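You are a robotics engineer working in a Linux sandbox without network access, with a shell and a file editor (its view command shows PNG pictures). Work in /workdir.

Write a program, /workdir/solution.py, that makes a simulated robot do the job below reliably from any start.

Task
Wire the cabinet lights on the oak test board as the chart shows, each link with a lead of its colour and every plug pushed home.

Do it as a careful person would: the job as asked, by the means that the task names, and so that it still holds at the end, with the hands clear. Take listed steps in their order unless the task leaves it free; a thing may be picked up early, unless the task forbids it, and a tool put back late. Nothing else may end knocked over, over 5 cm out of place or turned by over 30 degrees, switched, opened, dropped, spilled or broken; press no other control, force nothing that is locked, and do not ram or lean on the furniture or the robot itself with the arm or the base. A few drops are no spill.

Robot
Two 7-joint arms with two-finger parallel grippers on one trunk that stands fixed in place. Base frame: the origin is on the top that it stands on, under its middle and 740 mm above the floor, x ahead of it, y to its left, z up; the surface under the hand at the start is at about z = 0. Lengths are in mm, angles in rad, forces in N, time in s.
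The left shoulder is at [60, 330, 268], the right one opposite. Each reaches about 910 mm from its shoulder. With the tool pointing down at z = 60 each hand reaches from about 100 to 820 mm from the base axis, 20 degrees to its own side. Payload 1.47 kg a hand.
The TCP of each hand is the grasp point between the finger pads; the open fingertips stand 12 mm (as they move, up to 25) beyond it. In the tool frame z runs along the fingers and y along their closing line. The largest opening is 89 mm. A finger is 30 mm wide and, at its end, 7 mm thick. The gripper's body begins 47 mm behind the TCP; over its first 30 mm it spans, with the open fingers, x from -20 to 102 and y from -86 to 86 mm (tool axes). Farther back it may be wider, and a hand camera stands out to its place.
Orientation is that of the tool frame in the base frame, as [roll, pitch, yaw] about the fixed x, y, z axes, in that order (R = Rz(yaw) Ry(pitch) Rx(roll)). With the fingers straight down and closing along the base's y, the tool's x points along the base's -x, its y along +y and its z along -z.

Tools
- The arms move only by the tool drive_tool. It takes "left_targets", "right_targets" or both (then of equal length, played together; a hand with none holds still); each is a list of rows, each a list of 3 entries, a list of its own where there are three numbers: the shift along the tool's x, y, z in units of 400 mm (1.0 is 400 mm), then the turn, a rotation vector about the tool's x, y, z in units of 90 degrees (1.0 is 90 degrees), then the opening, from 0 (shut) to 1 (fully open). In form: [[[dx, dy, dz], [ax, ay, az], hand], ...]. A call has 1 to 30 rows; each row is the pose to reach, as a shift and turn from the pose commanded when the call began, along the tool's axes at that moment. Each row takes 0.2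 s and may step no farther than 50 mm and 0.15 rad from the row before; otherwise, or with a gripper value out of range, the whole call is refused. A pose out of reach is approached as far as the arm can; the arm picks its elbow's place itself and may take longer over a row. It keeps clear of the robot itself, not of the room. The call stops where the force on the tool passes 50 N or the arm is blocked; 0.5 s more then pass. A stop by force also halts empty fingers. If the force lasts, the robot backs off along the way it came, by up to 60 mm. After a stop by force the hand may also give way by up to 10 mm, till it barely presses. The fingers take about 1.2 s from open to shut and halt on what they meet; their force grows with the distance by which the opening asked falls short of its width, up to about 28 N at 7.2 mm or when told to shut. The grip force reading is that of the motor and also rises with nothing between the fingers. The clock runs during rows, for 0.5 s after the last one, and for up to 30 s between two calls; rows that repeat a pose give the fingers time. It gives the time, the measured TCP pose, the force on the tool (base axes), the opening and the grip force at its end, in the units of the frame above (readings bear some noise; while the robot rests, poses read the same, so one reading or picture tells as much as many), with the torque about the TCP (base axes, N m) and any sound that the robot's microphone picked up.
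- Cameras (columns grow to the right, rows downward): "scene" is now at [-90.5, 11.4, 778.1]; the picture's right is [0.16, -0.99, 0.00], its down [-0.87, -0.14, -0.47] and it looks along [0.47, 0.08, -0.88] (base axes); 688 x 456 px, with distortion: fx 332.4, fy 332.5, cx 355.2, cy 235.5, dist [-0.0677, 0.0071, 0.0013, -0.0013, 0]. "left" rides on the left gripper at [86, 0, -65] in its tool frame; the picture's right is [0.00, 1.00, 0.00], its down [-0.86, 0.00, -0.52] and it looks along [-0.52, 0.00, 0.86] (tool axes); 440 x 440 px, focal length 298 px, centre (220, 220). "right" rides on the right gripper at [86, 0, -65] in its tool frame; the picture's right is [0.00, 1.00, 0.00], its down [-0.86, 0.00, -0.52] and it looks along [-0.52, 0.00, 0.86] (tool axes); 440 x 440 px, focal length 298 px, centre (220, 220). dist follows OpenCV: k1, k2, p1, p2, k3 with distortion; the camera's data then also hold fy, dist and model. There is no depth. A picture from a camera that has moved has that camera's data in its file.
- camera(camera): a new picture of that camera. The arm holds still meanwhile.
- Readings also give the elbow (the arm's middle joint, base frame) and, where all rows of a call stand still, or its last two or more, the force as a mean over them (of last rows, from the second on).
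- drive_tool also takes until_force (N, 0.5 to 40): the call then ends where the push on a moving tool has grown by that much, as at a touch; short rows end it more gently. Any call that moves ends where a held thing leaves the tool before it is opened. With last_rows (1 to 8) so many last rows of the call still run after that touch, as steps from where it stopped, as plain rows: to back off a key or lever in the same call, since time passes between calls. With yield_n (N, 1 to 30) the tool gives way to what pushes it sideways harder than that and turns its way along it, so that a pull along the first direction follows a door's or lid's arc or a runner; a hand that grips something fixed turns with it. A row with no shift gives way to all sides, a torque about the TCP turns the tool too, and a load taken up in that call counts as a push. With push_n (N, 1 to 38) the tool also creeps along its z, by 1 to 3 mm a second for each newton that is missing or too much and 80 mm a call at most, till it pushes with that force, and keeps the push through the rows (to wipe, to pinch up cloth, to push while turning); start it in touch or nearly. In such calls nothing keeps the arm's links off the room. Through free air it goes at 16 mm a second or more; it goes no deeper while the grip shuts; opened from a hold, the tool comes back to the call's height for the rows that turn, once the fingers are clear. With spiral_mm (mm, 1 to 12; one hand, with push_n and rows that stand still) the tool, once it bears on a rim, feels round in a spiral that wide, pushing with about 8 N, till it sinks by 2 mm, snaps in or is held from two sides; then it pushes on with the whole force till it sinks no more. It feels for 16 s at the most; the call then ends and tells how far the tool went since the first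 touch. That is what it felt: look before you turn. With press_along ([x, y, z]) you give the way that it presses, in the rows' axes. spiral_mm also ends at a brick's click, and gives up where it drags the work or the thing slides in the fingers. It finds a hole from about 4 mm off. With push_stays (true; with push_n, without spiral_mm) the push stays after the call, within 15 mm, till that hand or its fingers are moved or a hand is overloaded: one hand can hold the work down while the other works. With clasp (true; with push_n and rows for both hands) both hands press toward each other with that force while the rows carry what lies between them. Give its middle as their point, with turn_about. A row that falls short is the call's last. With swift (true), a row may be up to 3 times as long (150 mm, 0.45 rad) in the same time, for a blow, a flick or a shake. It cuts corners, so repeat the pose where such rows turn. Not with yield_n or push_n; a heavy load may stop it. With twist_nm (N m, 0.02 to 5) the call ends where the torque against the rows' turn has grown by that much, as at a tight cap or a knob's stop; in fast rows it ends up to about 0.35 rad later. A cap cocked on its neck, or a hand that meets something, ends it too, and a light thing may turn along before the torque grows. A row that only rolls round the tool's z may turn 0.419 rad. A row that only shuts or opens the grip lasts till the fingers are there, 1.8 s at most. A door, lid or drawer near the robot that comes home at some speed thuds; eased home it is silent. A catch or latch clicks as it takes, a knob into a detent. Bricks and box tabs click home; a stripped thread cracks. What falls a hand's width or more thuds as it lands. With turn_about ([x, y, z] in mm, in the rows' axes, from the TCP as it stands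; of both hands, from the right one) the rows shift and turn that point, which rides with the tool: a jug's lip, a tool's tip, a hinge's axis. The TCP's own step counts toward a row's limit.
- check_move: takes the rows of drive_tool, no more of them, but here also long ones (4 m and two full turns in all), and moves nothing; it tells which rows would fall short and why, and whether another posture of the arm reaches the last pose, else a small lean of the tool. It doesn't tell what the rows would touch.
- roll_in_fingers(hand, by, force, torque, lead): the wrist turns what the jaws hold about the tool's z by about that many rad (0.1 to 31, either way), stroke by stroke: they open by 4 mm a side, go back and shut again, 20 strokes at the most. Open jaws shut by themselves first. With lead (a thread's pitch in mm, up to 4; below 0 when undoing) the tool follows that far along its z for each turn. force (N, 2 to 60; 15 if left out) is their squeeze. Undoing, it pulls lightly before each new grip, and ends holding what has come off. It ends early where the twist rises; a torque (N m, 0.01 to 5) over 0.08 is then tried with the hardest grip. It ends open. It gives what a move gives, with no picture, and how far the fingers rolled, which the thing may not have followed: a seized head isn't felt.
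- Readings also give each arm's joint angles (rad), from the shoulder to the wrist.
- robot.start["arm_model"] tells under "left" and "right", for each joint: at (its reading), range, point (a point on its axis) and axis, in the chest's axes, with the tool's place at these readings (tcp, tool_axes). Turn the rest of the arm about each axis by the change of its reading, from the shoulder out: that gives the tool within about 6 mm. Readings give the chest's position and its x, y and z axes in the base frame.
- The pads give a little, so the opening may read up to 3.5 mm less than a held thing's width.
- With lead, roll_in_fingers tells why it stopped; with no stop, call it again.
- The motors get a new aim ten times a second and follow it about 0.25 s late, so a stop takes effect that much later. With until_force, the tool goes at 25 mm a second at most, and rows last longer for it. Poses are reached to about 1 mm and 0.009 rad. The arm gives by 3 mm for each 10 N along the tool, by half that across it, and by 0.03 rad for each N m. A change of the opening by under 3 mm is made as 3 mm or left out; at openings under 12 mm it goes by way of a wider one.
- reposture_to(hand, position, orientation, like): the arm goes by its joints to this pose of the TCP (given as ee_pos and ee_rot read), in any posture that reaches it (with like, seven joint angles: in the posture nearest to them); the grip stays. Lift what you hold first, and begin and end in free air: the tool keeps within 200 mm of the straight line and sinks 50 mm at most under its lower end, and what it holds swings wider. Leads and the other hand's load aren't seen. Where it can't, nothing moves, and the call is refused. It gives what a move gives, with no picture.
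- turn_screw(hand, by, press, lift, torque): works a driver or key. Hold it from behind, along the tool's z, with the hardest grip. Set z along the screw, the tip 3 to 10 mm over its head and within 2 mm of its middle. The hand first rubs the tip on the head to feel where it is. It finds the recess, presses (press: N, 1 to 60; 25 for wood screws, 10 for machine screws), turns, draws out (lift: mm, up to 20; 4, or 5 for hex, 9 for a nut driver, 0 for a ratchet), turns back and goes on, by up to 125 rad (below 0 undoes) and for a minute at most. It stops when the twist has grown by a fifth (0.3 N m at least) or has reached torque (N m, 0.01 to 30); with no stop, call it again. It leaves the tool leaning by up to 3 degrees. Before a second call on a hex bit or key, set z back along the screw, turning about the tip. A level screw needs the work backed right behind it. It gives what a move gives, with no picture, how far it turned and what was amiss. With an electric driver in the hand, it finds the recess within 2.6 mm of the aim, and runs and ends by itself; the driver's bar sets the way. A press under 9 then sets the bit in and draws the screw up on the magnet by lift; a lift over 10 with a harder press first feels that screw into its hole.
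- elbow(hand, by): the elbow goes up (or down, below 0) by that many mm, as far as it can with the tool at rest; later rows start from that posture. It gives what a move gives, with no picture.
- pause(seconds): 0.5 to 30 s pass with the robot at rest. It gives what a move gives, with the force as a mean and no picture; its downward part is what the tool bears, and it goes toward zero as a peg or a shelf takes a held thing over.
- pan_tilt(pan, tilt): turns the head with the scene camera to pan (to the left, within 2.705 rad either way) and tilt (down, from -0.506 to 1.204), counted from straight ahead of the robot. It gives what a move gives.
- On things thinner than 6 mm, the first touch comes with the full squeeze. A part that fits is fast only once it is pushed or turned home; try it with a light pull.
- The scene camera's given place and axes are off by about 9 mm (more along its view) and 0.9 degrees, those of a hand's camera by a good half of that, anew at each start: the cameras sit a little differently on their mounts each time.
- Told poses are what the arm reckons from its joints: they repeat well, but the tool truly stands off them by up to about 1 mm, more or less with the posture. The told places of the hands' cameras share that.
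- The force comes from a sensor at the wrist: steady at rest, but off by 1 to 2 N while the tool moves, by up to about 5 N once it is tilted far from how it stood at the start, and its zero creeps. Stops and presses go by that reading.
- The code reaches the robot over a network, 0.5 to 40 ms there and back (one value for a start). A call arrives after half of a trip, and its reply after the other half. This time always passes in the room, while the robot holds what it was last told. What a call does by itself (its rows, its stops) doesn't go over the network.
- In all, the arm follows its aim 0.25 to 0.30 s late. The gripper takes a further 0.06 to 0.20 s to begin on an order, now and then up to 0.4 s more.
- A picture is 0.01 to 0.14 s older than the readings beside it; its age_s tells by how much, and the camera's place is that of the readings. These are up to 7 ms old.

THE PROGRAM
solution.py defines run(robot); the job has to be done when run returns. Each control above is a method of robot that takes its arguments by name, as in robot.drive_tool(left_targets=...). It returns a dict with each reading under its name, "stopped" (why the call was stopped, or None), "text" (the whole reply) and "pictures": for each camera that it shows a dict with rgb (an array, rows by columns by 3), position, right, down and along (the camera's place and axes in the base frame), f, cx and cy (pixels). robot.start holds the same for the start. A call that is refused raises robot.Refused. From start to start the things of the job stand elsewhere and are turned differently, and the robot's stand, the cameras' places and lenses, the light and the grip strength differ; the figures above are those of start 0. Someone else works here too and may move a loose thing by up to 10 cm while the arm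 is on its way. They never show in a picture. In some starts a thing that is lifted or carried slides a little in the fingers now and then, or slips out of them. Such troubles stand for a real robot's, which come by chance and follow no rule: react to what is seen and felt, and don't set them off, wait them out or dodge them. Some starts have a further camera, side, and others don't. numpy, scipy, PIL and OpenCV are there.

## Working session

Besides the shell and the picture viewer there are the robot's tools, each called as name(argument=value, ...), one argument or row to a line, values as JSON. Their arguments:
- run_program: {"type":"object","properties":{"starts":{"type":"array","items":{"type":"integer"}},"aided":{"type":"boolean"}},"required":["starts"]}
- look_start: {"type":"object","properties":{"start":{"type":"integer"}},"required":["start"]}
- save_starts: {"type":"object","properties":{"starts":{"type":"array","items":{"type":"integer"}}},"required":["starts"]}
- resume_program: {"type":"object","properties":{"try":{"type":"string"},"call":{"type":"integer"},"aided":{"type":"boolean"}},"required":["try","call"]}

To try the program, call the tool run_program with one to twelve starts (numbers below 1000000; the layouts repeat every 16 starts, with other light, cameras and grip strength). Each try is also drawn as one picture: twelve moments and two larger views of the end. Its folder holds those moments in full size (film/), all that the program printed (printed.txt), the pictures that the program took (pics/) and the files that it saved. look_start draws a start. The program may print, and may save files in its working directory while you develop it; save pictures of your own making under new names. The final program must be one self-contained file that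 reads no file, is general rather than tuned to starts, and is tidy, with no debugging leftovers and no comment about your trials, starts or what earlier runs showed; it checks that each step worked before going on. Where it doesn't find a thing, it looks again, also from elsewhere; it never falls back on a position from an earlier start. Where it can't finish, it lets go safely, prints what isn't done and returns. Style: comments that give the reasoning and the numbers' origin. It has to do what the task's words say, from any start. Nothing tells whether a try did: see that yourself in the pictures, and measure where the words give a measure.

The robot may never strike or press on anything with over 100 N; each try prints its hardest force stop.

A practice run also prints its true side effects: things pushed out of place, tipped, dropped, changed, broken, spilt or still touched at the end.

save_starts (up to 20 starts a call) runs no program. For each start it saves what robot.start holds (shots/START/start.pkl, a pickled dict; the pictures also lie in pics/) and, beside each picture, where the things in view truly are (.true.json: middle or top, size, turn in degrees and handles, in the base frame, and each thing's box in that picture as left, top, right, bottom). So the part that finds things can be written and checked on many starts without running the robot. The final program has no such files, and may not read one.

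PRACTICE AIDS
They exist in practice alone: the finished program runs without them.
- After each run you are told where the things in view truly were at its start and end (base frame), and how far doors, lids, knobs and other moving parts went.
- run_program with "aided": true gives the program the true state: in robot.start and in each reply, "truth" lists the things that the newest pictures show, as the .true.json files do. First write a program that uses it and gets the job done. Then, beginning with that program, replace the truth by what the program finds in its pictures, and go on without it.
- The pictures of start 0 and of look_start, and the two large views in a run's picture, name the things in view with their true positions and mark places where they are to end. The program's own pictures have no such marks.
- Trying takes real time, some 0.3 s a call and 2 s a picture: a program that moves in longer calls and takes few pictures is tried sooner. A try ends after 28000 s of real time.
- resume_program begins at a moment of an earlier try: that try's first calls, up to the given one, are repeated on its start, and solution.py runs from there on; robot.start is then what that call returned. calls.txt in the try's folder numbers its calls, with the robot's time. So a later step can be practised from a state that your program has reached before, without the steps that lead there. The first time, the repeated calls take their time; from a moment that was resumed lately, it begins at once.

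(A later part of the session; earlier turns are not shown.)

```bash
cd /workdir && cat src/p4_plan.py
```

```text
# ---------------------------------------------------------------------------
# Which plug is which, and which goes in next
# ---------------------------------------------------------------------------

NO_CORD = 45.0        # a traced cord costs 8 to 22 with its strain; beyond this none was seen at all


class End:
    """One end of a lead: where its plug was last seen, and its socket once it is in."""

    def __init__(self, plug):
        self.colour, self.plug = plug.colour, plug
        self.other = self.socket = None
        self.cord = None          # its course, from this end on
        self.snapped = False      # it was heard to go home
        self.setbacks = self.pulls = self.sidesteps = 0
        self.proven = False       # its cord was felt to lead where it is thought to
        self.pinned = False       # the fingers have found something lying over its plug

    def join(self, other, cord):
        self.other, self.cord, other.other, other.cord = other, cord, self, cord[::-1]

    def leg(self):
        """Its course from the pin's tip to where the lead's bend begins."""
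        return np.vstack([self.plug.point(np.arange(28.0, -SLEEVE_END, -Trace.STEP)),
                          self.cord[:len(self.cord) * 2 // 5]])


def pairings(items):
    """All ways to split some items into pairs."""
    if not items:
        yield []
    for k in range(1, len(items)):
        for rest in pairings([*items[1:k], *items[k + 1:]]):
            yield [(items[0], items[k])] + rest


def cords_between(views, plugs, heights):
    """For each two plugs, the cost and the course of a cord between them."""
    traces = [Trace(views, plug, z) for plug, z in zip(plugs, heights)]
    cords = {}
    for a, b in itertools.combinations(range(len(plugs)), 2):
        cost, course = traces[a].join(traces[b])
        if cost < NO_CORD:
            cost += strain(views, plugs[a].colour, course, (heights[a], heights[b]))
        cost = min(cost, NO_CORD)
        cords[a, b], cords[b, a] = (cost, course), (cost, course[::-1])
    return cords


def unlike_abreast(a, b):
    """How far two plugs are from lying side by side, pointing the same way."""
    along, across = heading(a.yaw + wrap(b.yaw - a.yaw) / 2) @ (b.xy - a.xy)
    return 3 * np.log1p(np.array([along / 3, (abs(across) - 60) / 3, wrap(b.yaw - a.yaw) / 0.04]) ** 2).sum()


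def pair_up(views, plugs, count):
    """Join so many of the plugs of one colour into leads, and give their ends.

    Where two cords meet at a shallow angle, a picture can't tell whether they
    cross or only touch. It then counts that a lead laid out folded in two has
    its plugs abreast, as far apart as its bend is wide: some 60 mm.
    """
    cords = cords_between(views, plugs, [BODY_RADIUS] * len(plugs))

    def cost(a, b):
        return cords[a, b][0] + unlike_abreast(plugs[a], plugs[b]) - 60 * (plugs[a].score + plugs[b].score)

    pairs = min((pairs for chosen in itertools.combinations(range(len(plugs)), count)
                 for pairs in pairings(chosen)), key=lambda pairs: sum(cost(*pair) for pair in pairs))
    ends = []
    for a, b in pairs:
        ends += End(plugs[a]), End(plugs[b])
        ends[-2].join(ends[-1], cords[a, b][1])
    return ends


def follow(views, ends, found):
    """Tell which of the plugs found is which loose end, all of one colour.

    A plug that lies as it lay is the same plug. Of those that have moved, the
    nearer is the likelier, and the cords have their say. An end that suits
    none of them is taken to be hidden where it was.
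    """
    loose = [end for end in ends if end.socket is None]
    plugged = [end for end in ends if end.socket]
    cords = cords_between(views, found + [end.plug for end in plugged],
                          [BODY_RADIUS] * len(found) + [SOCKET_Z] * len(plugged))
    hidden = range(-max(1, len(loose) - len(found)), 0)
    for end in ends:
        end.proven &= len(loose) < 2          # two loose plugs can be mixed up

    def unlikely(end, plug):
        moved = np.linalg.norm(plug.xy - end.plug.xy) + 20 * abs(wrap(plug.yaw - end.plug.yaw))
        return 6 * np.log1p((moved / 8) ** 2) - 60 * plug.score

    single = {(end, k): unlikely(end, plug) for end in loose for k, plug in enumerate(found)}
    fixed = {end: len(found) + k for k, end in enumerate(plugged)}

    def cost(index):
        return (sum(single.get((end, index[end]), -3.0) for end in loose)
                + sum(cords.get((index[end], index[end.other]), [NO_CORD])[0] for end in ends) / 2)

    index = min(({**fixed, **dict(zip(loose, choice))}
                 for choice in itertools.permutations([*range(len(found)), *hidden], len(loose))), key=cost)
    for end in loose:
        end.plug = found[index[end]] if index[end] >= 0 else Plug(end.colour, end.plug.xy, end.plug.yaw)
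    for end in ends:
        end.cord = cords.get((index[end], index[end.other]), [NO_CORD, end.cord])[1]


def rival_leads(views, ends):
    """Another way in which some plugged ends of one colour may be joined, as (end, end, cord) for its new leads.

    Cords that cross cleanly put any other way 5 or more behind. Where they are
    twisted together, both ways look alike.
    """
    cords = cords_between(views, [end.plug for end in ends], [SOCKET_Z] * len(ends))
    thought = sum(cords[k, ends.index(end.other)][0] for k, end in enumerate(ends)) / 2
    for cost, pairs in sorted((sum(cords[pair][0] for pair in pairs), pairs) for pairs in pairings(range(len(ends)))):
        new = [(ends[a], ends[b], cords[a, b][1]) for a, b in pairs if ends[a].other is not ends[b]]
        if new and cost < thought + 3.5 and not any(a.proven or b.proven for a, b, _ in new):
            return new
    return []


def leads_of(ends):
    """One end of each lead."""
    return [end for end in ends if ends.index(end) < ends.index(end.other)]


def best_wiring(board, ends):
    """A socket for each end as the chart asks: the one it is in, else the nearest sideways.

    A long way drags a cord through the other leads. Counting the squares keeps
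    the leads, and the two legs of each, in their order from left to right.
    """
    def cost(plan):
        return (sum(end.socket not in (None, socket) for end, socket in plan),
                sum((board.uv(end.plug.xy)[1] - SOCKET_V[socket]) ** 2 for end, socket in plan))

    wiring = {}
    for colour in COLOURS:
        mine = [end for lead in leads_of(ends) if lead.colour == colour for end in (lead, lead.other)]
        wiring.update(min((list(zip(mine, sum(turned, ())))
                           for links in itertools.permutations((a, b) for a, c, b in CHART if c == colour)
                           for turned in itertools.product(*((link, link[::-1]) for link in links))), key=cost))
    return wiring


def harm(board, ends, end, wiring):
    """How badly plugging an end in now would bury, sweep or pen each other loose plug, 0 to 1.

    Its cord will run straight out of the socket, and from there to its bend. A
    plug is penned if its own cord passes under that and it has to go back over.
    """
    leg = np.vstack([end.plug.xy, end.cord[:len(end.cord) * 2 // 5]])
    lay = np.vstack([board.point(np.array([0.0, -85.0]), SOCKET_V[wiring[end]]), leg[-1]])
    swept = np.vstack([lay, leg[::-1]]).astype(np.float32)
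    harms = {}
    for other in ends:
        if other is not end and other.socket is None:
            xy = other.plug.point(GRIP_AT)
            buried = np.clip((40 - distance_to_course(xy, lay)) / 20, 0, 1)
            passed = cv2.pointPolygonTest(swept, tuple(xy.tolist()), True) > 2 * BODY_RADIUS
            sides = side_of(np.array([xy, board.socket(wiring[other])]), lay)[0]
            penned = sides.prod() < 0 and distance_to_course(other.leg(), lay).min() < Trace.STEP
            harms[other] = max(buried, 0.7 * passed, 0.5 * penned)
    return harms


def folded(board, end, socket):
    """Where a loose end lies out of the way: beside its plugged partner, as the cord's bend wants it.

    45 mm to the side leaves room for the fingers between any two sockets.
    """
    v = SOCKET_V[end.other.socket]
    return Plug(end.colour, board.point(-48.0, v + 45.0 * np.sign(SOCKET_V[socket] - v)), board.yaw)


def next_move(board, ends, wiring, hindered):
    """The end to take next, and a place to park it if it isn't to go in yet.

    The move that harms the other loose plugs least comes first: waiting only
    lessens the harm of the rest. Some links cross, so two ends can each be in
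    the other's way; the one whose partner is in already then steps aside. So
    does one that leaves the fingers no room beside its neighbour.
    """
    harms = {end: harm(board, ends, end, wiring) for end in ends if end.socket is None}

    def drawback(end):
        return sum(harms[end].values()) + abs(board.uv(end.plug.xy)[1] - SOCKET_V[wiring[end]]) / 1000

    def trouble(end):
        return hindered[end] + 0.3 * end.setbacks

    moves = [(drawback(end) + trouble(end), end, None) for end in harms]
    for end, other in itertools.permutations(harms, 2):
        if hindered[other] > 0.3 > hindered[end] and crowds(end, other):
            moved, spot = swing(board, ends, end, [(other.leg(), np.sign(gap(end.leg(), other.leg())))], ELBOW_ROOM + 8)
        elif harms[other][end] > 0.3 and end.other.socket:
            moved, spot = end, folded(board, end, wiring[end])
        else:
            continue
        way = np.linalg.norm(spot.xy - moved.plug.xy)
        if way > 10 and moved.sidesteps < 2:
            moves.append((drawback(other) - harms[other][end] + trouble(moved) + 0.2 + way / 600, moved, spot))
    _, end, spot = min(moves, key=lambda move: move[0])
    end.sidesteps += spot is not None
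    return end, spot


def crowds(end, other):
    """Whether an end's leg passes within the fingers' room of another's plug."""
    return distance_to_course(other.plug.point(GRIP_AT), end.leg()) < ELBOW_ROOM


def lies_over(ends, end):
    """The plugged end whose cord passes nearest to a loose plug, if within the fingers' room."""
    distance = {other: distance_to_course(end.plug.point(GRIP_AT), other.cord[:len(other.cord) // 2])
                for other in ends if other.socket}
    return min((other for other in distance if distance[other] < ELBOW_ROOM), key=distance.get, default=None)


# ---------------------------------------------------------------------------
# Untangling
# ---------------------------------------------------------------------------

ELBOW_ROOM = 28.0     # between two legs: a finger at its opening takes 18.5 mm, the next plug 6.5


def gap(a, b, side=0):
    """How far leg a lies to the left of leg b, along the plug that lies farther back.

    Given a side (1 for left, -1 for right): how far it keeps to that side at least.
    """
    (right, on_b), (left, on_a) = side_of(a[4:13], b), side_of(b[4:13], a)
    gaps = -right if on_b.mean() >= on_a.mean() else left
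    return (side * gaps).min() if side else gaps.mean()


def touching(a, b):
    return distance_to_course(np.vstack([a.leg(), a.cord, a.other.leg()]), b.cord).min() < 2 * CORD_RADIUS + 2


def unweave(a, b, found, wiring):
    """For two leads with these crossings, an end and the ends that it is to be lifted over.

    Leads that lie now over, now under each other are hooked; drawn apart, they
    would twist their loose plugs together. So the crossing nearest the plugs is
    undone, by its upper leg, till one lead lies wholly on top. That one is then
    lifted to its own side of the other. Gives None when nothing is left to do,
    as when one link lies within the other and the plugs are in that order.
    """
    order = {(p, q): np.sign(SOCKET_V[wiring[p]] - SOCKET_V[wiring[q]]) for p in (a, a.other) for q in (b, b.other)}
    nested = sum(order.values()) == 0 and all(side * gap(p.leg(), q.leg()) > 0 for (p, q), side in order.items())
    if len(found) <= 2 * nested:
        return None
    if len({on_top for _, _, on_top in found}) > 1:
        firsts = {a: min(found), a.other: max(found),
                  b: min(found, key=lambda c: c[1]), b.other: max(found, key=lambda c: c[1])}
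        pairs = [(p, q) for p, q in order if firsts[p] is firsts[q]]
        if not pairs:
            return None
        p, q = min(pairs, key=lambda pair: abs(gap(pair[0].leg(), pair[1].leg())))
        return (p, [q]) if firsts[p][2] else (q, [p])
    upper, lower = ((a, a.other), (b, b.other)) if found[0][2] else ((b, b.other), (a, a.other))
    side = np.sign(sum(SOCKET_V[wiring[p]] - SOCKET_V[wiring[q]] for p, q in zip(upper, lower)))
    for end in sorted(upper, key=lambda end: -side * gap(end.leg(), end.other.leg())):
        astray = [other for other in lower if side * gap(end.leg(), other.leg()) < 0]
        if astray:
            return end, astray
    return None


def swing(board, ends, end, sides, room=ELBOW_ROOM):
    """Where to lay an end so that its leg is on given sides of some legs, and stays so to the rest.

    sides holds (leg, 1 for its left or -1). The leg swings about the lead's
    bend. If a neighbour leaves no room, that one is to give way first; so this
    gives the end to move, and its spot.
    """
    own = end.leg()
    others = [other for other in ends if other is not end and other.socket is None
              and not any(np.array_equal(other.leg(), leg) for leg, _ in sides)]
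    kept = [(other.leg(), np.sign(gap(own, other.leg()))) for other in others]
    length, yaw = np.linalg.norm(end.plug.xy - own[-1]), np.arctan2(*(end.plug.xy - own[-1])[::-1])
    options = []
    for turn, stretch in itertools.product(np.arange(-0.9, 0.91, 0.03), (0.0, -20.0, 20.0)):
        spot = Plug(end.colour, own[-1] + (length + stretch) * heading(yaw + turn)[0], yaw + turn)
        if not board.covers(spot.xy, 36.0):
            leg = spot.point(np.arange(28.0, -length - stretch, -Trace.STEP))
            asked, lacking = (np.array([max(wanted - gap(leg, *other), 0) for other in group])
                              for group, wanted in ((sides, room), (kept, ELBOW_ROOM)))
            cost = 10 * asked @ asked + lacking @ lacking + 20 * abs(turn) + abs(stretch) / 2
            options.append((cost + 300 * cramped(spot.xy), spot, leg, lacking))
    _, spot, leg, lacking = min(options, key=lambda option: option[0])
    if lacking.max(initial=0.0) > 4.0 + room - ELBOW_ROOM:
        k = lacking.argmax()
        rest = [other for other in ends if other is not end]
        return swing(board, rest, others[k], [(leg, -kept[k][1])], ELBOW_ROOM + 8)
    return end, spot


# ---------------------------------------------------------------------------
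# Room for the fingers
# ---------------------------------------------------------------------------

FINGER_HALF = 16.0                # half a finger's width
FINGER_REACH = 25.0               # the tips stand so far beyond the TCP when nearly shut
# A finger's thickness at some heights over its tip, from its outline in a picture.
FINGER_HEIGHTS, FINGER_THICKNESS = (0, 18, 20, 40, 47, 58), (7, 7, 11, 11, 16, 25)
# Gripped so far behind its middle, a plug goes home with the fingers 6 mm off the module.
GRIP_AT = -8.0
PIN_AT = BODY_HALF + FINGER_HALF + 1.0        # and so far ahead, the fingers have the pin alone
BODY_OPENING, CORD_OPENING = 23.0, 16.0
WRIST_TURN = 2.1                  # the last joint's 3.05, less the arm's own yaw of up to 0.9
SHOULDERS = np.array([[60.0, 330.0], [60.0, -330.0]])
HANGING = 60.0                    # so much of a plugged cord is too high for a fingertip to pass over


def cramped(xy, room=240.0):
    """By how much a place is too near a shoulder: the folded arm would swing its elbow out sideways."""
    return max(room - np.linalg.norm(SHOULDERS - xy[:2], axis=1).min(), 0.0)


class Grip:
    """A place for the fingers on a lead: the TCP, the yaw and the opening to come with."""

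    def __init__(self, xy, yaw, opening, along):
        self.xy, self.yaw, self.opening = np.asarray(xy, float), wrap(yaw), opening
        self.along = along            # how far ahead of the plug's middle
        # The wrist can't turn all the way round, so it may take the lead the other way about.
        self.backwards = abs(self.yaw) > WRIST_TURN
        self.hand_yaw = wrap(self.yaw + np.pi * self.backwards)

    def points(self, along, across):
        ahead, left = heading(self.yaw)
        return self.xy + np.multiply.outer(along, ahead) + np.multiply.outer(across, left)

    def count_within(self, points, half):
        """How many points lie along the fingers, up to half a width off the middle."""
        along, across = heading(self.yaw) @ (points - self.xy).T
        return int(((np.abs(along) < FINGER_HALF + CORD_RADIUS) & (np.abs(across) < half)).sum())


def body_grip(plug, along=GRIP_AT, askew=0.0):
    """Fingers that come askew open wider, and turn the plug their way as they shut."""
    return Grip(plug.point(along), plug.yaw + askew, BODY_OPENING + 2 * BODY_HALF * abs(np.sin(askew)), along)


def pin_grip(plug):
    return Grip(plug.point(PIN_AT), plug.yaw, CORD_OPENING, PIN_AT)


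def cord_grips(plug, cord):
    """Grips on the sleeve and on the cord up to its middle."""
    course = np.vstack([plug.point(np.arange(-4.0, -SLEEVE_END, -Trace.STEP)), cord[:len(cord) // 2]])
    grips = []
    for k in range(7, len(course) - 3):
        dx, dy = course[k - 3] - course[k + 3]
        grips.append(Grip(course[k - 3:k + 4].mean(0), np.arctan2(dy, dx), CORD_OPENING, -4.0 - k * Trace.STEP))
    return grips


def blocked(board, ends, grip):
    """Whether the fingers would meet the board, a module, or a plug that is in or its hanging cord."""
    def outline(z):
        half = grip.opening / 2 + np.interp(z, FINGER_HEIGHTS, FINGER_THICKNESS)
        along, across = np.meshgrid(np.linspace(-FINGER_HALF, FINGER_HALF, 7), np.linspace(-half, half, 13))
        return grip.points(along.ravel(), across.ravel())

    if board.covers(outline(BOARD_TOP), 2.0).any() or board.covers(outline(MODULE_TOP), 2.0 - BOARD_LIP).any():
        return True
    u, v = board.uv(outline(SOCKET_Z + BODY_RADIUS))
    for end in ends:
        if end.socket:
            if ((u > -BODY_HALF - SLEEVE_END) & (np.abs(v - SOCKET_V[end.socket]) < BODY_RADIUS + 2.5)).any():
                return True
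            # A cord that only grazes a finger's back is brushed aside.
            if grip.count_within(end.cord[:int(HANGING / Trace.STEP)], grip.opening / 2 + FINGER_THICKNESS[0]):
                return True
    return False


def clutter(views, board, ends, end, grip, margin=1.0):
    """Roughly how many mm² of other leads lie where the fingers come down, or between them."""
    half = grip.opening / 2 + FINGER_THICKNESS[0] + margin
    along, across = np.meshgrid(np.arange(-FINGER_HALF - margin, FINGER_HALF + margin, 1.5),
                                np.arange(-half, half, 1.5))
    xy = grip.points(along.ravel(), across.ravel())
    xy = xy[~board.covers(xy, 8.0)]                       # the board's shadow is no cord
    own = np.minimum(distance_to_course(xy, end.plug.point(np.array([-BODY_HALF, 22.0]))) - BODY_RADIUS,
                     distance_to_course(xy, end.cord[:len(end.cord) // 2]) - CORD_RADIUS) < 4.0
    tints = tints_at(views, at_height(xy[~own], CORD_RADIUS))
    seen = 1.5 ** 2 * (np.max([tints[colour] for colour in COLOURS], 0) > 0.55).sum()
    # The traces also tell of cords that run along the lead itself.
    others = [o for o in ends if o is not end]
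    cords = np.vstack([o.cord[:len(o.cord) // 2] for o in others])
    plugs = np.vstack([o.plug.point(np.arange(-SLEEVE_END, BODY_HALF + 10, Trace.STEP)) for o in others])
    traced = Trace.STEP * (2 * CORD_RADIUS * grip.count_within(cords, half + CORD_RADIUS)
                           + 2 * BODY_RADIUS * grip.count_within(plugs, half + BODY_RADIUS - 2))
    return max(seen, traced)


def lies_by_plug(ends, end, grip):
    """Whether a finger would come down on the body of another loose plug."""
    return any(grip.count_within(o.plug.point(np.arange(-BODY_HALF, BODY_HALF + 1, 4)),
                                 grip.opening / 2 + FINGER_THICKNESS[0] + BODY_RADIUS - 1)
               for o in ends if o is not end and o.socket is None)
```

```bash
cd /workdir && cat src/p5_arms.py; cat src/dev.py; cat tmp/mkres.py; cat tmp/lg.sh
```

```text
# ---------------------------------------------------------------------------
# The arms
# ---------------------------------------------------------------------------

PUSH_HOME = 25.0      # a plug's catch takes 12 to 17 N


class Setback(Exception):
    """A step didn't come off; the table has to be looked at again."""


class Arms:
    """The robot, with its latest readings and the sounds heard."""

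    def __init__(self, robot):
        self.robot, self.readings = robot, robot.start
        self.snaps = self.pops = 0
        self.hands = Hand(self, "left"), Hand(self, "right")

    def call(self, control, **arguments):
        """Use a control, and listen: a plug snaps as it goes home and pops as it comes out."""
        try:
            reply = getattr(self.robot, control)(**arguments)
        except self.robot.Refused as refusal:
            raise Setback(f"{control} was refused: {refusal}")
        for line in reply["text"].splitlines():
            if line.startswith("heard"):
                self.snaps += line.count("snap")
                self.pops += line.count("pop")
        return reply

    def drive(self, courses, **options):
        """Play each hand's list of poses together. Gives why it stopped, or None."""
        count = max(len(poses) for poses in courses.values())
        for first in range(0, count, 30):
            rows = {hand.name + "_targets": hand.rows([poses[min(k, len(poses) - 1)]
                                                       for k in range(first, min(first + 30, count))])
                    for hand, poses in courses.items()}
            self.readings = self.call("drive_tool", **rows, **options)
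            if self.readings["stopped"]:
                return self.readings["stopped"]
        return None

    def travel(self, routes, step=45.0, leeway=1.0, **options):
        """Take the hands through free air, each along its (place, axes) waypoints."""
        for _ in range(2):
            stopped = self.drive({hand: hand.course(route, step) for hand, route in routes.items()}, **options)
            routes = {hand: route[-1:] for hand, route in routes.items() if not hand.is_at(*route[-1])}
            if stopped or not routes:
                break
        if not all(hand.is_at(*route[-1], 1.0 if stopped else leeway) for hand, route in routes.items()):
            raise Setback(f"a hand didn't arrive ({stopped or 'out of reach'})")

    def set_fingers(self, hands, opening):
        for hand in hands:
            hand.asked = opening
        self.drive({hand: [(hand.place, hand.axes)] for hand in hands})


class Hand:
    """One arm with its gripper and its camera."""
    WIDEST = 89.0

    def __init__(self, arms, name):
        self.arms, self.name = arms, name
        self.side = 1 if name == "left" else -1
        self.asked = self.WIDEST  # the opening that the next rows ask for
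        self.mount = None         # how its camera really sits
        self.board = None         # the board as this arm and camera reckon it

    def reading(self, name):
        return np.array(self.arms.readings[f"{self.name}_{name}"], float)

    @property
    def place(self):
        return self.reading("ee_pos")

    @property
    def axes(self):
        return Rotation.from_euler("xyz", self.reading("ee_rot")).as_matrix()

    @property
    def opening(self):
        return float(self.reading("opening"))

    @property
    def joints(self):
        return self.reading("joint angles")

    def is_at(self, place, axes, leeway=1.0):
        """Whether it is within three times the arm's own accuracy of a pose, times a leeway."""
        return (np.linalg.norm(self.place - place) < 3.0 * leeway
                and Rotation.from_matrix(self.axes.T @ axes).magnitude() < 0.03 * leeway)

    def course(self, route, step):
        """Poses at most a step and 0.13 rad apart, from here through the waypoints."""
        poses = [(self.place, self.axes)]
        for place, axes in route:
            start, before = poses[-1]
            turn = Rotation.from_matrix(before.T @ axes).as_rotvec()
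            count = int(max(np.linalg.norm(place - start) / step, np.linalg.norm(turn) / 0.13)) + 1
            poses += [(start + (place - start) * share, before @ Rotation.from_rotvec(turn * share).as_matrix())
                      for share in np.arange(1, count + 1) / count]
        return poses[1:]

    def rows(self, poses):
        here, axes = self.place, self.axes
        return [[(axes.T @ (place - here) / 400).tolist(),
                 (Rotation.from_matrix(axes.T @ turned).as_rotvec() / (np.pi / 2)).tolist(),
                 self.asked / self.WIDEST] for place, turned in poses]

    def travel(self, *route, step=45.0):
        self.arms.travel({self: list(route)}, step)

    def draw(self, *route):
        """Travel with a lead in the fingers. If it goes taut, go back till it is slack and give up."""
        way = [(self.place, self.axes), *self.course(route, 20.0)]
        try:
            self.arms.travel({self: list(route)}, 20.0, until_force=7.0)
        except Setback:
            reached = np.argmin([np.linalg.norm(place - self.place) for place, _ in way])
            self.feel_to(*way[max(reached - 2, 0)], 20.0, 7.0)
            raise Setback("the lead couldn't be taken there")

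    def rise(self, z):
        """Lift the open fingers. A taut cord can cling to one: they then go down again, the way it pulls."""
        low = self.place[2]
        for _ in range(4):
            if not self.feel_to(at_height(self.place[:2], z), self.axes, 20.0, 5.0):
                return
            pull = self.reading("force")[:2]
            aside = self.place[:2] + 20 * pull / max(np.linalg.norm(pull), 1.0)
            self.feel_to(at_height(aside, low), self.axes, 20.0, 4.0)
        raise Setback("a cord hangs on the fingers")

    def reaches(self, *route):
        """Whether the arm can follow these waypoints from here."""
        return "short" not in self.arms.call("check_move", **{self.name + "_targets": self.rows(route)})["text"]

    def take_posture(self, place, axes, joints):
        """Go to a pose by the joints, in the posture nearest to some angles."""
        self.arms.readings = self.arms.call(
            "reposture_to", hand=self.name, position=list(map(float, place)),
            orientation=Rotation.from_matrix(axes).as_euler("xyz").tolist(), like=list(joints))

    def set_fingers(self, opening):
        self.arms.set_fingers([self], opening)

    def feel(self, poses, force):
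        """Go through poses till something is touched. Gives whether it was."""
        return self.arms.drive({self: poses}, until_force=force) is not None

    def feel_to(self, place, axes, step, force):
        """After a push the arm's aim is some mm off its place, so getting there may take two goes."""
        return any(self.feel(self.course([(place, axes)], step), force)
                   for go in range(2) if go == 0 or not self.is_at(place, axes))

    def ease_in(self, unloaded):
        """Push a pin to the camera's side in short steps. Gives whether it slid on, as in its hole.

        The arm sags as it pushes, and that jams the pin. So each step gives way
        to the force across, by the arm's own 0.3 mm for each N.
        """
        start, axes, ahead, snaps = self.place, self.axes, self.axes[:, 0], self.arms.snaps
        for _ in range(25):
            force = self.reading("force") - unloaded
            push, slid = -force @ ahead, (self.place - start) @ ahead > 2.0 or self.arms.snaps > snaps
            if self.arms.snaps > snaps or push > (PUSH_HOME if slid else 7.0):
                break
            self.arms.drive({self: [(self.place + 1.5 * ahead + 0.3 * (force + push * ahead), axes)]})
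        self.arms.drive({self: [(self.place + 0.4 * force, self.axes)]})
        return slid

    def find_hole(self):
        """Feel round with the pin, which points to the camera's side, and push it in."""
        self.arms.drive({self: [(self.place, self.axes)] * 10}, push_n=PUSH_HOME, press_along=[1, 0, 0], spiral_mm=5.0)

    def push_straight(self):
        """Push to the camera's side, giving way to all other sides."""
        self.arms.drive({self: [(self.place, self.axes)] * 15}, push_n=PUSH_HOME - 3, press_along=[1, 0, 0], yield_n=1.0)

    def picture(self):
        picture = self.arms.call("camera", camera=self.name)["pictures"][self.name]
        axes = np.stack([picture["right"], picture["down"], picture["along"]], 1)
        return View(picture["rgb"], np.array(picture["position"], float), axes,
                    (picture["f"], picture["cx"], picture["cy"]))

    def calibrate(self, shots):
        """Fit the camera's mount to (picture, opening) pairs, the last taken here."""
        told = shots[-1][0]
        error, agreeing = fit_mount([(view.rgb, opening) for view, opening in shots], told.lens)
        place, axes = mount_pose(error)
        self.mount = error, told.axes.T @ (self.place + self.axes @ place - told.place), MOUNT_AXES.T @ axes
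        return agreeing

    def look(self):
        """A picture with the camera's true pose, and the fingers masked."""
        view = self.picture()
        error, shift, turn = self.mount
        view.place, view.axes = view.place + view.axes @ shift, view.axes @ turn
        view.free = finger_mask(self.opening, error, view.lens, view.free.shape)
        return view


# ======================= development harness (not in the final) =======================
import pickle, time, builtins, traceback
_LOG = open('dev.txt', 'w')
_V = []
_S = {'truth': None, 'job': None, 't0': time.time()}
def dlog(*a):
    j = _S['job']
    _LOG.write('[%5.0f] ' % (j.arms.readings['t'] if j else 0) + ' '.join(str(x) for x in a) + '\n'); _LOG.flush()
def _r(x, n=1): return np.round(np.asarray(x, float), n).tolist()
class _Spy:
    def __init__(s, robot): s._r = robot; s.n = 0
    def __getattr__(s, k): return getattr(s._r, k)
    def camera(s, **kw):
        r = s._r.camera(**kw); s.n += 1; _S['truth'] = r.get('truth'); return r
    def reposture_to(s, **kw):
        r = s._r.reposture_to(**kw); s.n += 1
        dlog('REPOSTURE', kw['hand'], _r(r[kw['hand'] + '_joint angles']), r['stopped'])
        return r
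    def check_move(s, **kw):
        r = s._r.check_move(**kw); s.n += 1
        if 'every row' not in r['text']: dlog('  check', r['text'][:300])
        return r
    def drive_tool(s, **kw):
        r = s._r.drive_tool(**kw); s.n += 1
        hs = [h for h in ('left', 'right') if h + '_targets' in kw]
        extra = [l[:200] for l in r['text'].split('\n') if l and not l.startswith(('left', 'right', 'chest', 'head', 't:', 'stopped'))]
        opts = {k: v for k, v in kw.items() if 'targets' not in k}
        dlog('  #%d' % s.n, len(kw[hs[0] + '_targets']), opts or '', *['%s %s F%s op%.1f' % (h[0], _r(r[h + '_ee_pos']), _r(r[h + '_force']), r[h + '_opening']) for h in hs], 'el', [int(r[h + '_elbow'][1]) for h in hs], (r['stopped'] or '').split('; the commanded')[0].replace('the force on the tool changed by as much as was asked', 'touch'), extra or '')
        return r
def _wrap(cls, name, before=None, after=None):
    f = getattr(cls, name) if cls else globals()[name]
    def g(*a, **k):
        if before: before(*a, **k)
        r = f(*a, **k)
        if after: after(r, *a, **k)
        return r
    if cls: setattr(cls, name, g)
    else: globals()[name] = g
def _keep(view, hand):
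    _V.append(dict(rgb=view.rgb.astype(np.uint8), place=view.place, axes=view.axes, lens=view.lens, free=view.free > 0, truth=_S['truth'],
                   hand=hand.name, tcp=hand.place, R=hand.axes, opening=hand.opening, t=hand.arms.readings['t'], call=hand.arms.robot.n))
    dlog('  view', len(_V) - 1, hand.name, _r(hand.joints))
_wrap(Hand, 'look', after=_keep)
_STATES = []
def _nm(j, e): return '%s%d' % (e.colour[0], j.ends.index(e))
def _survey(r, j):
    _STATES.append(dict(t=j.arms.readings['t'], views=list(range(len(_V) - len(j.views), len(_V))), board=(j.board.origin, j.board.yaw),
                        ends=[dict(colour=e.colour, xy=e.plug.xy.copy(), yaw=e.plug.yaw, score=e.plug.score, socket=e.socket, other=j.ends.index(e.other), cord=e.cord) for e in j.ends]))
    dlog('SURVEY', len(_STATES) - 1, ' '.join('%s(%d,%d,%d|%.2f)' % (_nm(j, e), *e.plug.xy, np.degrees(e.plug.yaw), e.plug.score) for e in j.ends if not e.socket))
_wrap(Job, 'survey', after=_survey)
_wrap(None, 'crossings', after=lambda r, a, b: dlog('CROSSINGS', _r(a[0], 0), _r(b[0], 0), len(a), len(b), [(int(i), int(j), bool(t)) for i, j, t in r]))
_wrap(None, 'unweave', after=lambda r, *a: dlog('UNWEAVE', r and (_nm(_S['job'], r[0]), [_nm(_S['job'], o) for o in r[1]])))
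_wrap(Job, 'move_plug', before=lambda j, e, s, p: dlog('MOVE', _nm(j, e), '->', 'PARK' if p else s, 'call', j.arms.robot.n))
_wrap(Job, 'look_closely', after=lambda r, j, h, e, *a: dlog('CLOSE', _r(e.plug.xy), _r(np.degrees(e.plug.yaw)), '%.2f' % e.plug.score, 'hindrance', min(999, j.hindrance([r] + j.views, e, body_grip(e.plug)))))
_wrap(None, 'outline_shift', after=lambda r, *a: dlog('  shift', _r(r)))
_wrap(Job, 'unplug', before=lambda j, e, *a: dlog('UNPLUG', e.socket))
_wrap(Job, 'come_down', after=lambda r, j, h, e, g: dlog('DOWN', h.name, _r(g.xy), _r(np.degrees(g.yaw)), 'along', g.along, 'open %.0f' % g.opening, 'height %.1f' % r))
_wrap(Job, 'take_plug', after=lambda r, j, h, *a: dlog('TOOK over %.1f opening %.1f' % (r, h.opening)))
_wrap(Job, 'lay_down', after=lambda r, j, h, e, *a: dlog('LAID', _r(e.plug.xy)))
_wrap(Hand, 'reaches', after=lambda r, h, *a: r or dlog('UNREACHABLE', h.name, _r(a[-1][0]), _r(np.degrees(np.arctan2(-a[-1][1][1, 0], -a[-1][1][0, 0])))))
_wrap(Job, 'pull_clear', before=lambda j, *a, **k: dlog('PULL CLEAR'))
_wrap(Job, 'sight_sockets', after=lambda r, j, b, u: dlog('BOARD', r, _r(b.origin), [(_r(h.board.origin), _r(np.degrees(h.board.yaw), 2)) for h in j.hands if h.board]))
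_wrap(Job, 'plug_in', after=lambda r, j, h, e, s, g: dlog('PLUGGED', s, h.name))
_wrap(Job, 'press', before=lambda j, h, s: _S.update(sn=j.arms.snaps), after=lambda r, j, h, s: dlog('PRESSED', s.socket, h.name, 'u %.1f opening %.1f' % (h.board.uv(h.place)[0], h.opening), 'SNAP' * (j.arms.snaps - _S['sn'])))
_wrap(Job, 'best_pull', after=lambda r, *a: dlog('PULL', _r(r)))
_wrap(Hand, 'calibrate', after=lambda r, h, s: dlog('CAL', h.name, _r(r, 2), _r(h.mount[0], 3)))
def _held(tag):
    def f(*a, **k):
        j = _S['job']; h = [x for x in a if isinstance(x, Hand)][0]
        if h.opening < 8: return
        h.look()
        for t in _S['truth'] or []:
            if 'plug' in t['name'] and np.linalg.norm(t['centre'] - h.place) < 34:
                d = h.axes.T @ (t['centre'] - h.place)
                dlog('HELD', tag, t['name'], 'fwd %.1f side %.1f down %.1f' % (-d[0], d[1], d[2]), 'yaw', t['yaw'] + 90, 'tilt', t['tilt'])
    return f
if DEV_HELD:
    _wrap(Job, 'carry', before=_held('grasp'), after=_held('carried'))
def print(*a, **k):
    dlog('PRINT', *a); _S['prints'] = _S.get('prints', 0) + 1
    if _S['prints'] < 5 or 'Setback' not in a[0]: builtins.print(*a, **k)
_init = Job.__init__
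def _init2(j, robot): _init(j, robot); _S['job'] = j
Job.__init__ = _init2
_run = run
def run(robot):
    try: _run(_Spy(robot))
    except Exception: dlog(traceback.format_exc()); builtins.print(traceback.format_exc()[-600:])
    j = _S['job']
    builtins.print('plugged', len(j.plugged), 'surveys', len(_STATES), 't %.0f real %.0f' % (j.arms.readings['t'], time.time() - _S['t0']))
    pickle.dump(dict(views=_V, states=_STATES), open('dev.pkl', 'wb'))
_step = Job.step
def _step2(j):
    try: return _step(j)
    except Setback: raise
    except Exception: dlog(traceback.format_exc()); builtins.print('NUMERIC', traceback.format_exc()[-400:]); raise
Job.step = _step2
_wrap(Job, 'lift_off', before=lambda j, *a, **k: dlog('LIFT OFF'))
# mkres.py maxsteps RUN:state ...: dev build that starts from the logged state nearest in time
import sys,pickle,subprocess,numpy as np,re
subprocess.run(['/workdir/build.sh','dev'])
ALL=[]
for a in sys.argv[2:]:
    run,k=a.split(':')[:2]; k=int(k)
    S=pickle.load(open('/workdir/runs/%s/dev.pkl'%run,'rb'))['states'][k]
    E=[dict(colour=e['colour'],xy=e['xy'].tolist(),yaw=float(e['yaw']),socket=e['socket'],other=e['other'],cord=np.round(e['cord'],1).tolist()) for e in S['ends']]
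    import glob
    for f in sorted(glob.glob('/workdir/runs/*_'+run.split('_')[1]+'/dev.txt'),reverse=True):
        L=[l for l in open(f) if 'BOARD True' in l]
        if L: break
    HB=[(o,np.radians(y).item()) for o,y in eval(L[0].split('] ',2)[2])]
    ALL.append(dict(t=float(S['t']),E=E,B=(S['board'][0].tolist(),float(S['board'][1])),HB=HB,pin=[int(x) for x in a.split(':')[2:]]))
    print(a,S['t'],re.findall(r'SURVEY %d .*?(?:MOVE[^\n]*call \d+|#\d+)'%k,open('/workdir/runs/%s/dev.txt'%run).read(),re.S)[0][-40:])
open('/workdir/solution.py','a').write('''
_ALL=%r
def _lb2(j):
    A=min(_ALL,key=lambda A:abs(A['t']-j.arms.robot.start['t']))
    j.board=Board(*A['B'])
    for h in j.hands: h.board=Board(*A['HB'][h.name=='right'])
    j.ends=[End(Plug(e['colour'],e['xy'],e['yaw'])) for e in A['E']]
    for k,(end,e) in enumerate(zip(j.ends,A['E'])):
        end.socket=e['socket']; end.snapped=bool(e['socket'])
        if e['other']>k: end.join(j.ends[e['other']],np.array(e['cord']))
    for k in A['pin']: j.ends[k].pinned=True; j.ends[k].setbacks=1
    j.untangling_moves=[0]*99
Job.locate_board=_lb2
Job.press_all=lambda j: j.unpressed.clear()
MOST_STEPS=%s
'''%(ALL,sys.argv[1]))
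#!/bin/sh
# lg.sh run t0 t1 [all]
awk -F'[][]' -v a=$2 -v b=$3 '$2+0>=a && $2+0<=b' /workdir/runs/$1/dev.txt | if [ -n "$4" ]; then grep -v ' view '; else grep -v '^\[ *[0-9]*\]   '; fi | cut -c1-${W:-190}
```

```bash
cd /workdir && sed -n 1,300p src/p6_job.py
```

```text
# ---------------------------------------------------------------------------
# The job
# ---------------------------------------------------------------------------

HOVER_Z = 115.0       # the TCP's height for a close look: the fingers hide nothing near the plug
CARRY_Z = 80.0        # the fingertips clear the plugs that are in by 12 mm
SURVEY_Z, SURVEY_TILT = 340.0, 0.2        # a picture then spans 560 by 400 mm of the table
HANDS_APART = 320.0   # two grippers side by side take 172 mm, and one may be turned or draw a plug aside
OVER_CORD = 4.7       # fingertips this high pass over a cord and still reach below a plug's axis
PLUG_WIDTHS = 9.5, 14.0                   # what the opening reads on a 13 mm body: the pads give
CORD_WIDTHS = 1.0, 4.5                    # and on a 4 mm cord; on the sleeve it reads up to 8
BEHIND_BODY = -2 * BODY_HALF - FINGER_HALF - 4        # the TCP's u when the fingers take a seated plug's sleeve
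TIPS_AT_SOCKET = SOCKET_Z + FINGER_REACH - BODY_RADIUS        # the TCP's z with the tips just below its axis
MOST_STEPS, MOST_UNTANGLING_MOVES, MOST_PULLS = 80, 12, 4         # twelve plugs, and room for setbacks
# Joint angles with the elbow up. A hand sees the sockets only with its camera
# at the back, near an end of its last joint's range; it works with the camera
# in front, in the middle of that range.
CAMERA_BACK = (1.0, -0.5, -0.7, 2.2, -0.4, 1.5, -2.6)
CAMERA_FRONT = (0.3, -0.8, 0.0, 2.4, 0.0, 1.4, 0.3)


class Job:
    def __init__(self, robot):
        self.arms = Arms(robot)
        self.hands = self.arms.hands
        self.board, self.ends, self.views = None, [], []
        self.failed_grips = []
        self.untangled = {}       # for two leads: how their plugs lay when nothing was left to undo
        self.untangling_moves = []
        self.unpressed, self.doubted = list(SOCKET_V), set()

    @property
    def plugged(self):
        return [end.socket for end in self.ends if end.socket]

    # -- Looking ------------------------------------------------------------

    def look_from(self, places, axes):
        """A picture from each hand, the left one at the first place. It may fall short: pictures tell their pose."""
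        for hand in self.hands:
            hand.asked = Hand.WIDEST
        self.arms.travel({hand: [(np.array(place), axes)] * 2 for hand, place in zip(self.hands, places)}, leeway=15.0)
        if min(hand.opening for hand in self.hands) < Hand.WIDEST - 3:
            self.arms.set_fingers(self.hands, Hand.WIDEST)
        return [hand.look() for hand in self.hands]

    def calibrate(self):
        """Fit both cameras' mounts, with light wood behind the black fingers."""
        for x, y, tilt in ((320.0, 200.0, 0.5), (300.0, 280.0, 0.5), (270.0, 180.0, 0.3)):
            poses = {hand: (np.array([x, hand.side * y, 250.0]), tool_axes(np.pi, tilt)) for hand in self.hands}
            for hand in self.hands:
                if (np.abs(hand.joints - CAMERA_BACK)[[2, 6]] > (0.7, 1.5)).any():
                    hand.take_posture(*poses[hand], CAMERA_BACK)
            self.arms.travel({hand: [pose] for hand, pose in poses.items()})
            shots = {hand: [] for hand in self.hands}
            for opening in (27.0, 53.0, Hand.WIDEST):
                self.arms.set_fingers(self.hands, opening)
                for hand in self.hands:
                    shots[hand].append((hand.picture(), hand.opening))
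            if min([hand.calibrate(shots[hand]) for hand in self.hands]) > 0.7:
                return

    def locate_board(self):
        """Find the board from high up, then let each hand sight its sockets from near."""
        views = []
        for x, y, spread, u in ((383, 0, 230, -33), (420, 0, 160, -22), (330, 120, 170, -45), (330, -120, 170, -27)):
            views += self.look_from([(x, y + spread, 320.0), (x, y - spread, 320.0)], tool_axes(np.pi, 0.3))
            board = find_board(views)
            if board and self.sight_sockets(board, u):
                return
        raise Setback("the board wasn't found")

    def sight_sockets(self, board, u):
        """Look at the modules' fronts from left to right: the left elbow folds inward only at the last stop."""
        stops = [self.look_from([at_height(board.point(u, v), 95.0) for v in pair],
                                tool_axes(board.yaw + np.pi, -0.3))
                 for pair in ((336.0, -40.0), (175.0, -173.0), (20.0, -350.0))]
        # The two arms reckon the same place up to 3 mm apart, so each keeps its own.
        self.board = fit_board(sum(stops, []), board, 18.0, 3.5)
        for hand, views in zip(self.hands, zip(*stops)):
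            hand.board = self.board and fit_board(views, self.board, 4.0, 2.5)
        return all(hand.board for hand in self.hands)

    def straighten(self, hand, place, axes):
        """Take an arm to a pose by its joints, if its elbow or wrist has wandered off.

        Straight moves would swing such an elbow far out, and a wall may be there.
        """
        if (np.abs(hand.joints - CAMERA_FRONT)[[2, 4, 6]] > (0.55, 0.8, 1.5)).any():
            if hand.place[2] < 170.0:         # on this way the tool may sink by 50 mm
                hand.travel((at_height(hand.place[:2], 170.0), hand.axes))
            hand.take_posture(place, axes, CAMERA_FRONT)

    def survey(self):
        """Look over the table, and from further places while a plug or socket isn't seen."""
        self.views, axes = [], tool_axes(0.0, SURVEY_TILT)
        for u, v, spread in ((-156, -10, 225), (-156, 130, 250), (-156, -100, 250), (-120, 0, 165)):
            places = [at_height(self.board.point(u, v + hand.side * spread), SURVEY_Z) for hand in self.hands]
            for hand, place in sorted(zip(self.hands, places), key=lambda p: p[0].side * p[0].place[1]):
                self.straighten(hand, place, axes)
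            self.views += [paint(view, self.board) for view in self.look_from(places, axes)]
            all_seen = self.check_sockets()
            found = {colour: distinct([plug for view in self.views
                                       for plug in find_plugs(view, self.board, colour, self.plugged)])
                     for colour in COLOURS}
            wanted = {colour: sum(c == colour and name not in self.plugged
                                  for name, c in SOCKET_COLOUR.items()) for colour in COLOURS}
            # Two cords side by side can score up to 0.7.
            if all_seen and all(sum(plug.score > 0.75 for plug in found[c]) >= wanted[c] for c in COLOURS):
                break
        for colour in COLOURS:
            ends, plugs = [end for end in self.ends if end.colour == colour], found[colour][:wanted[colour] + 1]
            if ends:
                follow(self.views, ends, plugs)
            elif len(plugs) >= wanted[colour]:
                self.ends += pair_up(self.views, plugs, wanted[colour])
            else:
                raise Setback(f"a {colour} plug wasn't found")

    def check_sockets(self):
        """Strike off plugs that have left their sockets. Gives whether all were in view."""
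        filled = {end: socket_filled(self.views, self.board, end.socket) for end in self.ends if end.socket}
        for end, seen in filled.items():
            if seen is False:
                print(f"The plug has come out of {end.socket}.")
                end.socket = None
        return None not in filled.values()

    def hand_for(self, *places):
        return self.hands[int(np.mean(places, 0)[1] < 0)]

    def go_over(self, hand, pose, places):
        """Take a hand to a pose, and the other out of its way to some places."""
        idle = self.hands[hand is self.hands[0]]
        aside = idle.place
        aside[1] = idle.side * max(idle.side * aside[1], HANDS_APART - min(hand.side * p[1] for p in places))
        self.arms.travel({hand: [pose] * 2, idle: [(aside, idle.axes)]})

    def hover(self, *places):
        """Bring the nearer hand over the first of the places where it is to work."""
        hand = self.hand_for(*places)
        hand.asked = BODY_OPENING
        u, v = self.board.uv(places[0])
        # 80 mm from the modules, the camera looks down their fronts.
        pose = at_height(self.board.point(min(u - 15.0, -80.0), v), HOVER_Z), tool_axes(self.board.yaw)
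        self.go_over(hand, pose, places)
        return hand

    def look_round(self, xy):
        """Near pictures of a place from the right, the left, behind and before it."""
        hand, views = self.hand_for(xy), []
        for dx, dy, tilt in ((30, -90, 0.0), (30, 90, 0.0), (-50, 0, 0.0), (90, 0, -0.2)):
            pose = at_height(xy + [dx, dy], 170.0), tool_axes(0.0, tilt)
            if not cramped(pose[0], 150.0) and hand.reaches(pose):
                self.go_over(hand, pose, [pose[0]])
                views.append(paint(hand.look(), self.board))
        return views

    def look_closely(self, hand, end):
        """Place an end's plug anew from near. Gives the picture."""
        view = paint(hand.look(), self.board)
        plug = fit_plug(view, end.colour, end.plug.xy, end.plug.yaw + np.linspace(-0.3, 0.3, 5))
        if plug.score < 0.5:
            raise Setback("the plug isn't where it was")
        shifts = np.array(list(itertools.product(np.arange(-7.0, 7.1, 0.5), repeat=2)))
        plug.xy += outline_shift(view, plug, end.cord, plug.xy, shifts)
        end.plug = plug
        return view

    # -- Taking hold --------------------------------------------------------

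    def hindrance(self, views, end, grip, margin=1.0):
        if blocked(self.board, self.ends, grip) or lies_by_plug(self.ends, end, grip):
            return np.inf
        failures = sum(np.linalg.norm(grip.xy - xy) < 8 for xy in self.failed_grips)
        return clutter(views, self.board, self.ends, end, grip, margin) + 300 * failures + 15 * cramped(grip.xy)

    def proper_grips(self, views, end):
        """The grips from which an end's plug can be pushed home, with what speaks against each."""
        grips = {}
        for along, askew in itertools.product((GRIP_AT, GRIP_AT - 3, GRIP_AT - 6), (0, 0.2, -0.2, 0.4, -0.4)):
            grip = body_grip(end.plug, along, askew)
            grips[grip] = (np.inf if grip.backwards
                           else self.hindrance(views, end, grip) + 15 * (GRIP_AT - along) + 300 * abs(askew))
        return grips

    def best_in_reach(self, hand, grips):
        """Of grips with their costs, the cheapest that a hand can make from where it hovers."""
        for grip in sorted(grips, key=grips.get)[:6]:
            if grips[grip] < np.inf and hand.reaches(*[(at_height(grip.xy, z), tool_axes(grip.hand_yaw))
                                                       for z in (CARRY_Z, FINGER_REACH)]):
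                return grip
        return None

    def come_down(self, hand, end, grip):
        """Set the fingertips down lightly on both sides of a lead. Gives how high over the table they stand.

        A last picture, with the lead just under the fingertips, centres them on it.
        """
        axes = tool_axes(grip.hand_yaw)
        hand.asked = grip.opening
        hand.travel((at_height(grip.xy, CARRY_Z + 10), axes), (at_height(grip.xy, FINGER_REACH + 21), axes), step=30.0)
        sideways = np.outer(np.arange(-9.0, 9.1, 0.5), heading(grip.yaw)[1])
        grip.xy = grip.xy + outline_shift(hand.look(), end.plug, end.cord, grip.xy, sideways)
        heights = np.r_[np.arange(18.0, 5.0, -3), np.arange(4.5, -4.1, -1.2)]
        hand.feel([(at_height(grip.xy, FINGER_REACH + z), axes) for z in heights], 3.0)
        return hand.place[2] - FINGER_REACH

    def take_plug(self, hand, end, grip):
        """Shut the fingers on a plug's body. Gives the TCP's height over its axis.

        With a cord under a fingertip or caught beside the plug, they take it
        by its upper part instead, just over the cord.
        """
        height = self.come_down(hand, end, grip)
        if height < 2.0:
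            hand.set_fingers(0.0)
            if hand.opening < PLUG_WIDTHS[1]:
                return self.require_plug(hand)
            hand.set_fingers(grip.opening)
        if height < OVER_CORD + 1.0:
            hand.travel((at_height(hand.place[:2], FINGER_REACH + OVER_CORD), hand.axes))
            hand.set_fingers(0.0)
            if hand.opening < PLUG_WIDTHS[1]:
                return self.require_plug(hand) - 1.0      # it may lie on the cord
        end.pinned = True
        raise Setback("something lies over the plug")

    def require_plug(self, hand):
        if hand.opening < PLUG_WIDTHS[0]:
            raise Setback("the fingers have no plug between them")
        return hand.place[2] - BODY_RADIUS

    def let_go(self, hand, opening=BODY_OPENING):
        hand.set_fingers(opening)
        hand.rise(HOVER_Z)

    # -- Making room --------------------------------------------------------

    def slack(self, end, grip, xy):
        """How much cord is to spare towards the other end, with this grip at a place."""
        rest = CORD_LENGTH + SLEEVE_END + grip.along
        return rest - np.linalg.norm(xy - end.other.plug.point(-SLEEVE_END)) - 2 * SOCKET_Z

    def free_spot(self, hand, end, grip):
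        """A free patch of the table near the hand, for the plug in it."""
        yaw = self.board.yaw if not grip.backwards else grip.yaw - np.sign(grip.yaw) * np.pi / 2
        spots = [Plug(end.colour, self.board.point(u, self.board.uv(hand.place)[1] + dv), yaw)
                 for u in (-70.0, -90.0, -115.0, -140.0, -170.0, -200.0) for dv in np.arange(-90.0, 91, 15)]

        def cost(spot):
            crowd = min(self.hindrance(self.views, end, body_grip(spot), 7.0), 2000)
            xy = spot.point(grip.along)
            taut = max(-self.slack(end, grip, xy), 0)
            crowd += 2000 * blocked(self.board, self.ends, Grip(xy, yaw, grip.opening, 0))
            return crowd + 20 * taut + 0.7 * np.linalg.norm(xy - hand.place[:2]) + 100 * cramped(xy)

        return min(spots, key=cost)

    def lay_down(self, hand, end, grip, spot, z):
        """Carry the plug in the hand to a spot at the height z, and lay it there.

        A plug that hangs by its cord is lowered with the hand backing away, so that it trails.
        """
        xy, axes = spot.point(grip.along), tool_axes(spot.yaw + np.pi * grip.backwards)
        end.plug = spot
        hand.draw((at_height(hand.place[:2], z), hand.axes),
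                  (at_height(spot.point(max(grip.along, -SLEEVE_END)), z), axes),
                  (at_height(xy, FINGER_REACH + 12), axes))
        hand.feel([(at_height(xy, FINGER_REACH + h), axes) for h in np.arange(10.0, -0.1, -2)], 3.0)
        self.let_go(hand, grip.opening)

    def best_pull(self, end, grip, longest):
        """The shift of a grip, back along its lead or somewhat aside, that frees the plug most."""
        def cost(length, turn, shift):
            xy = grip.xy + shift
            if self.slack(end, grip, xy) < 0 or blocked(self.board, self.ends, Grip(xy, grip.yaw, grip.opening, 0)):
                return np.inf
            way = [body_grip(Plug(end.colour, end.plug.xy + share * shift, end.plug.yaw)) for share in (0.5, 1.0)]
            crowd = sum(min(self.hindrance(self.views, end, stop, 5.0), 600) for stop in way) / 2
            return crowd - 6 * length + 150 * abs(turn) + 50 * cramped(xy)

        pulls = [(length, turn, -length * heading(grip.yaw + turn)[0])
                 for length in np.linspace(15.0, longest, 6) for turn in np.arange(-1.5, 1.6, 0.5)]
        best = min(pulls, key=lambda pull: cost(*pull))
        return best[2] * (cost(*best) < np.inf)

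    def lift_off(self, hand, end, grip):
        """Part two plugs whose cords are twisted together: lifted high by its pin, one sheds the other."""
        self.failed_grips.append(grip.xy)
        if self.come_down(hand, end, grip) > OVER_CORD:
            raise Setback("the fingers came down on something")
        hand.set_fingers(0.0)
        if not CORD_WIDTHS[0] < hand.opening < 2 * PIN_RADIUS[end.colour] + 1.5:
            raise Setback("the fingers haven't the pin alone")
        self.lay_down(hand, end, grip, self.free_spot(hand, end, grip), SOCKET_Z + CORD_LENGTH / 2)

    def pull_clear(self, hand, end, views):
```

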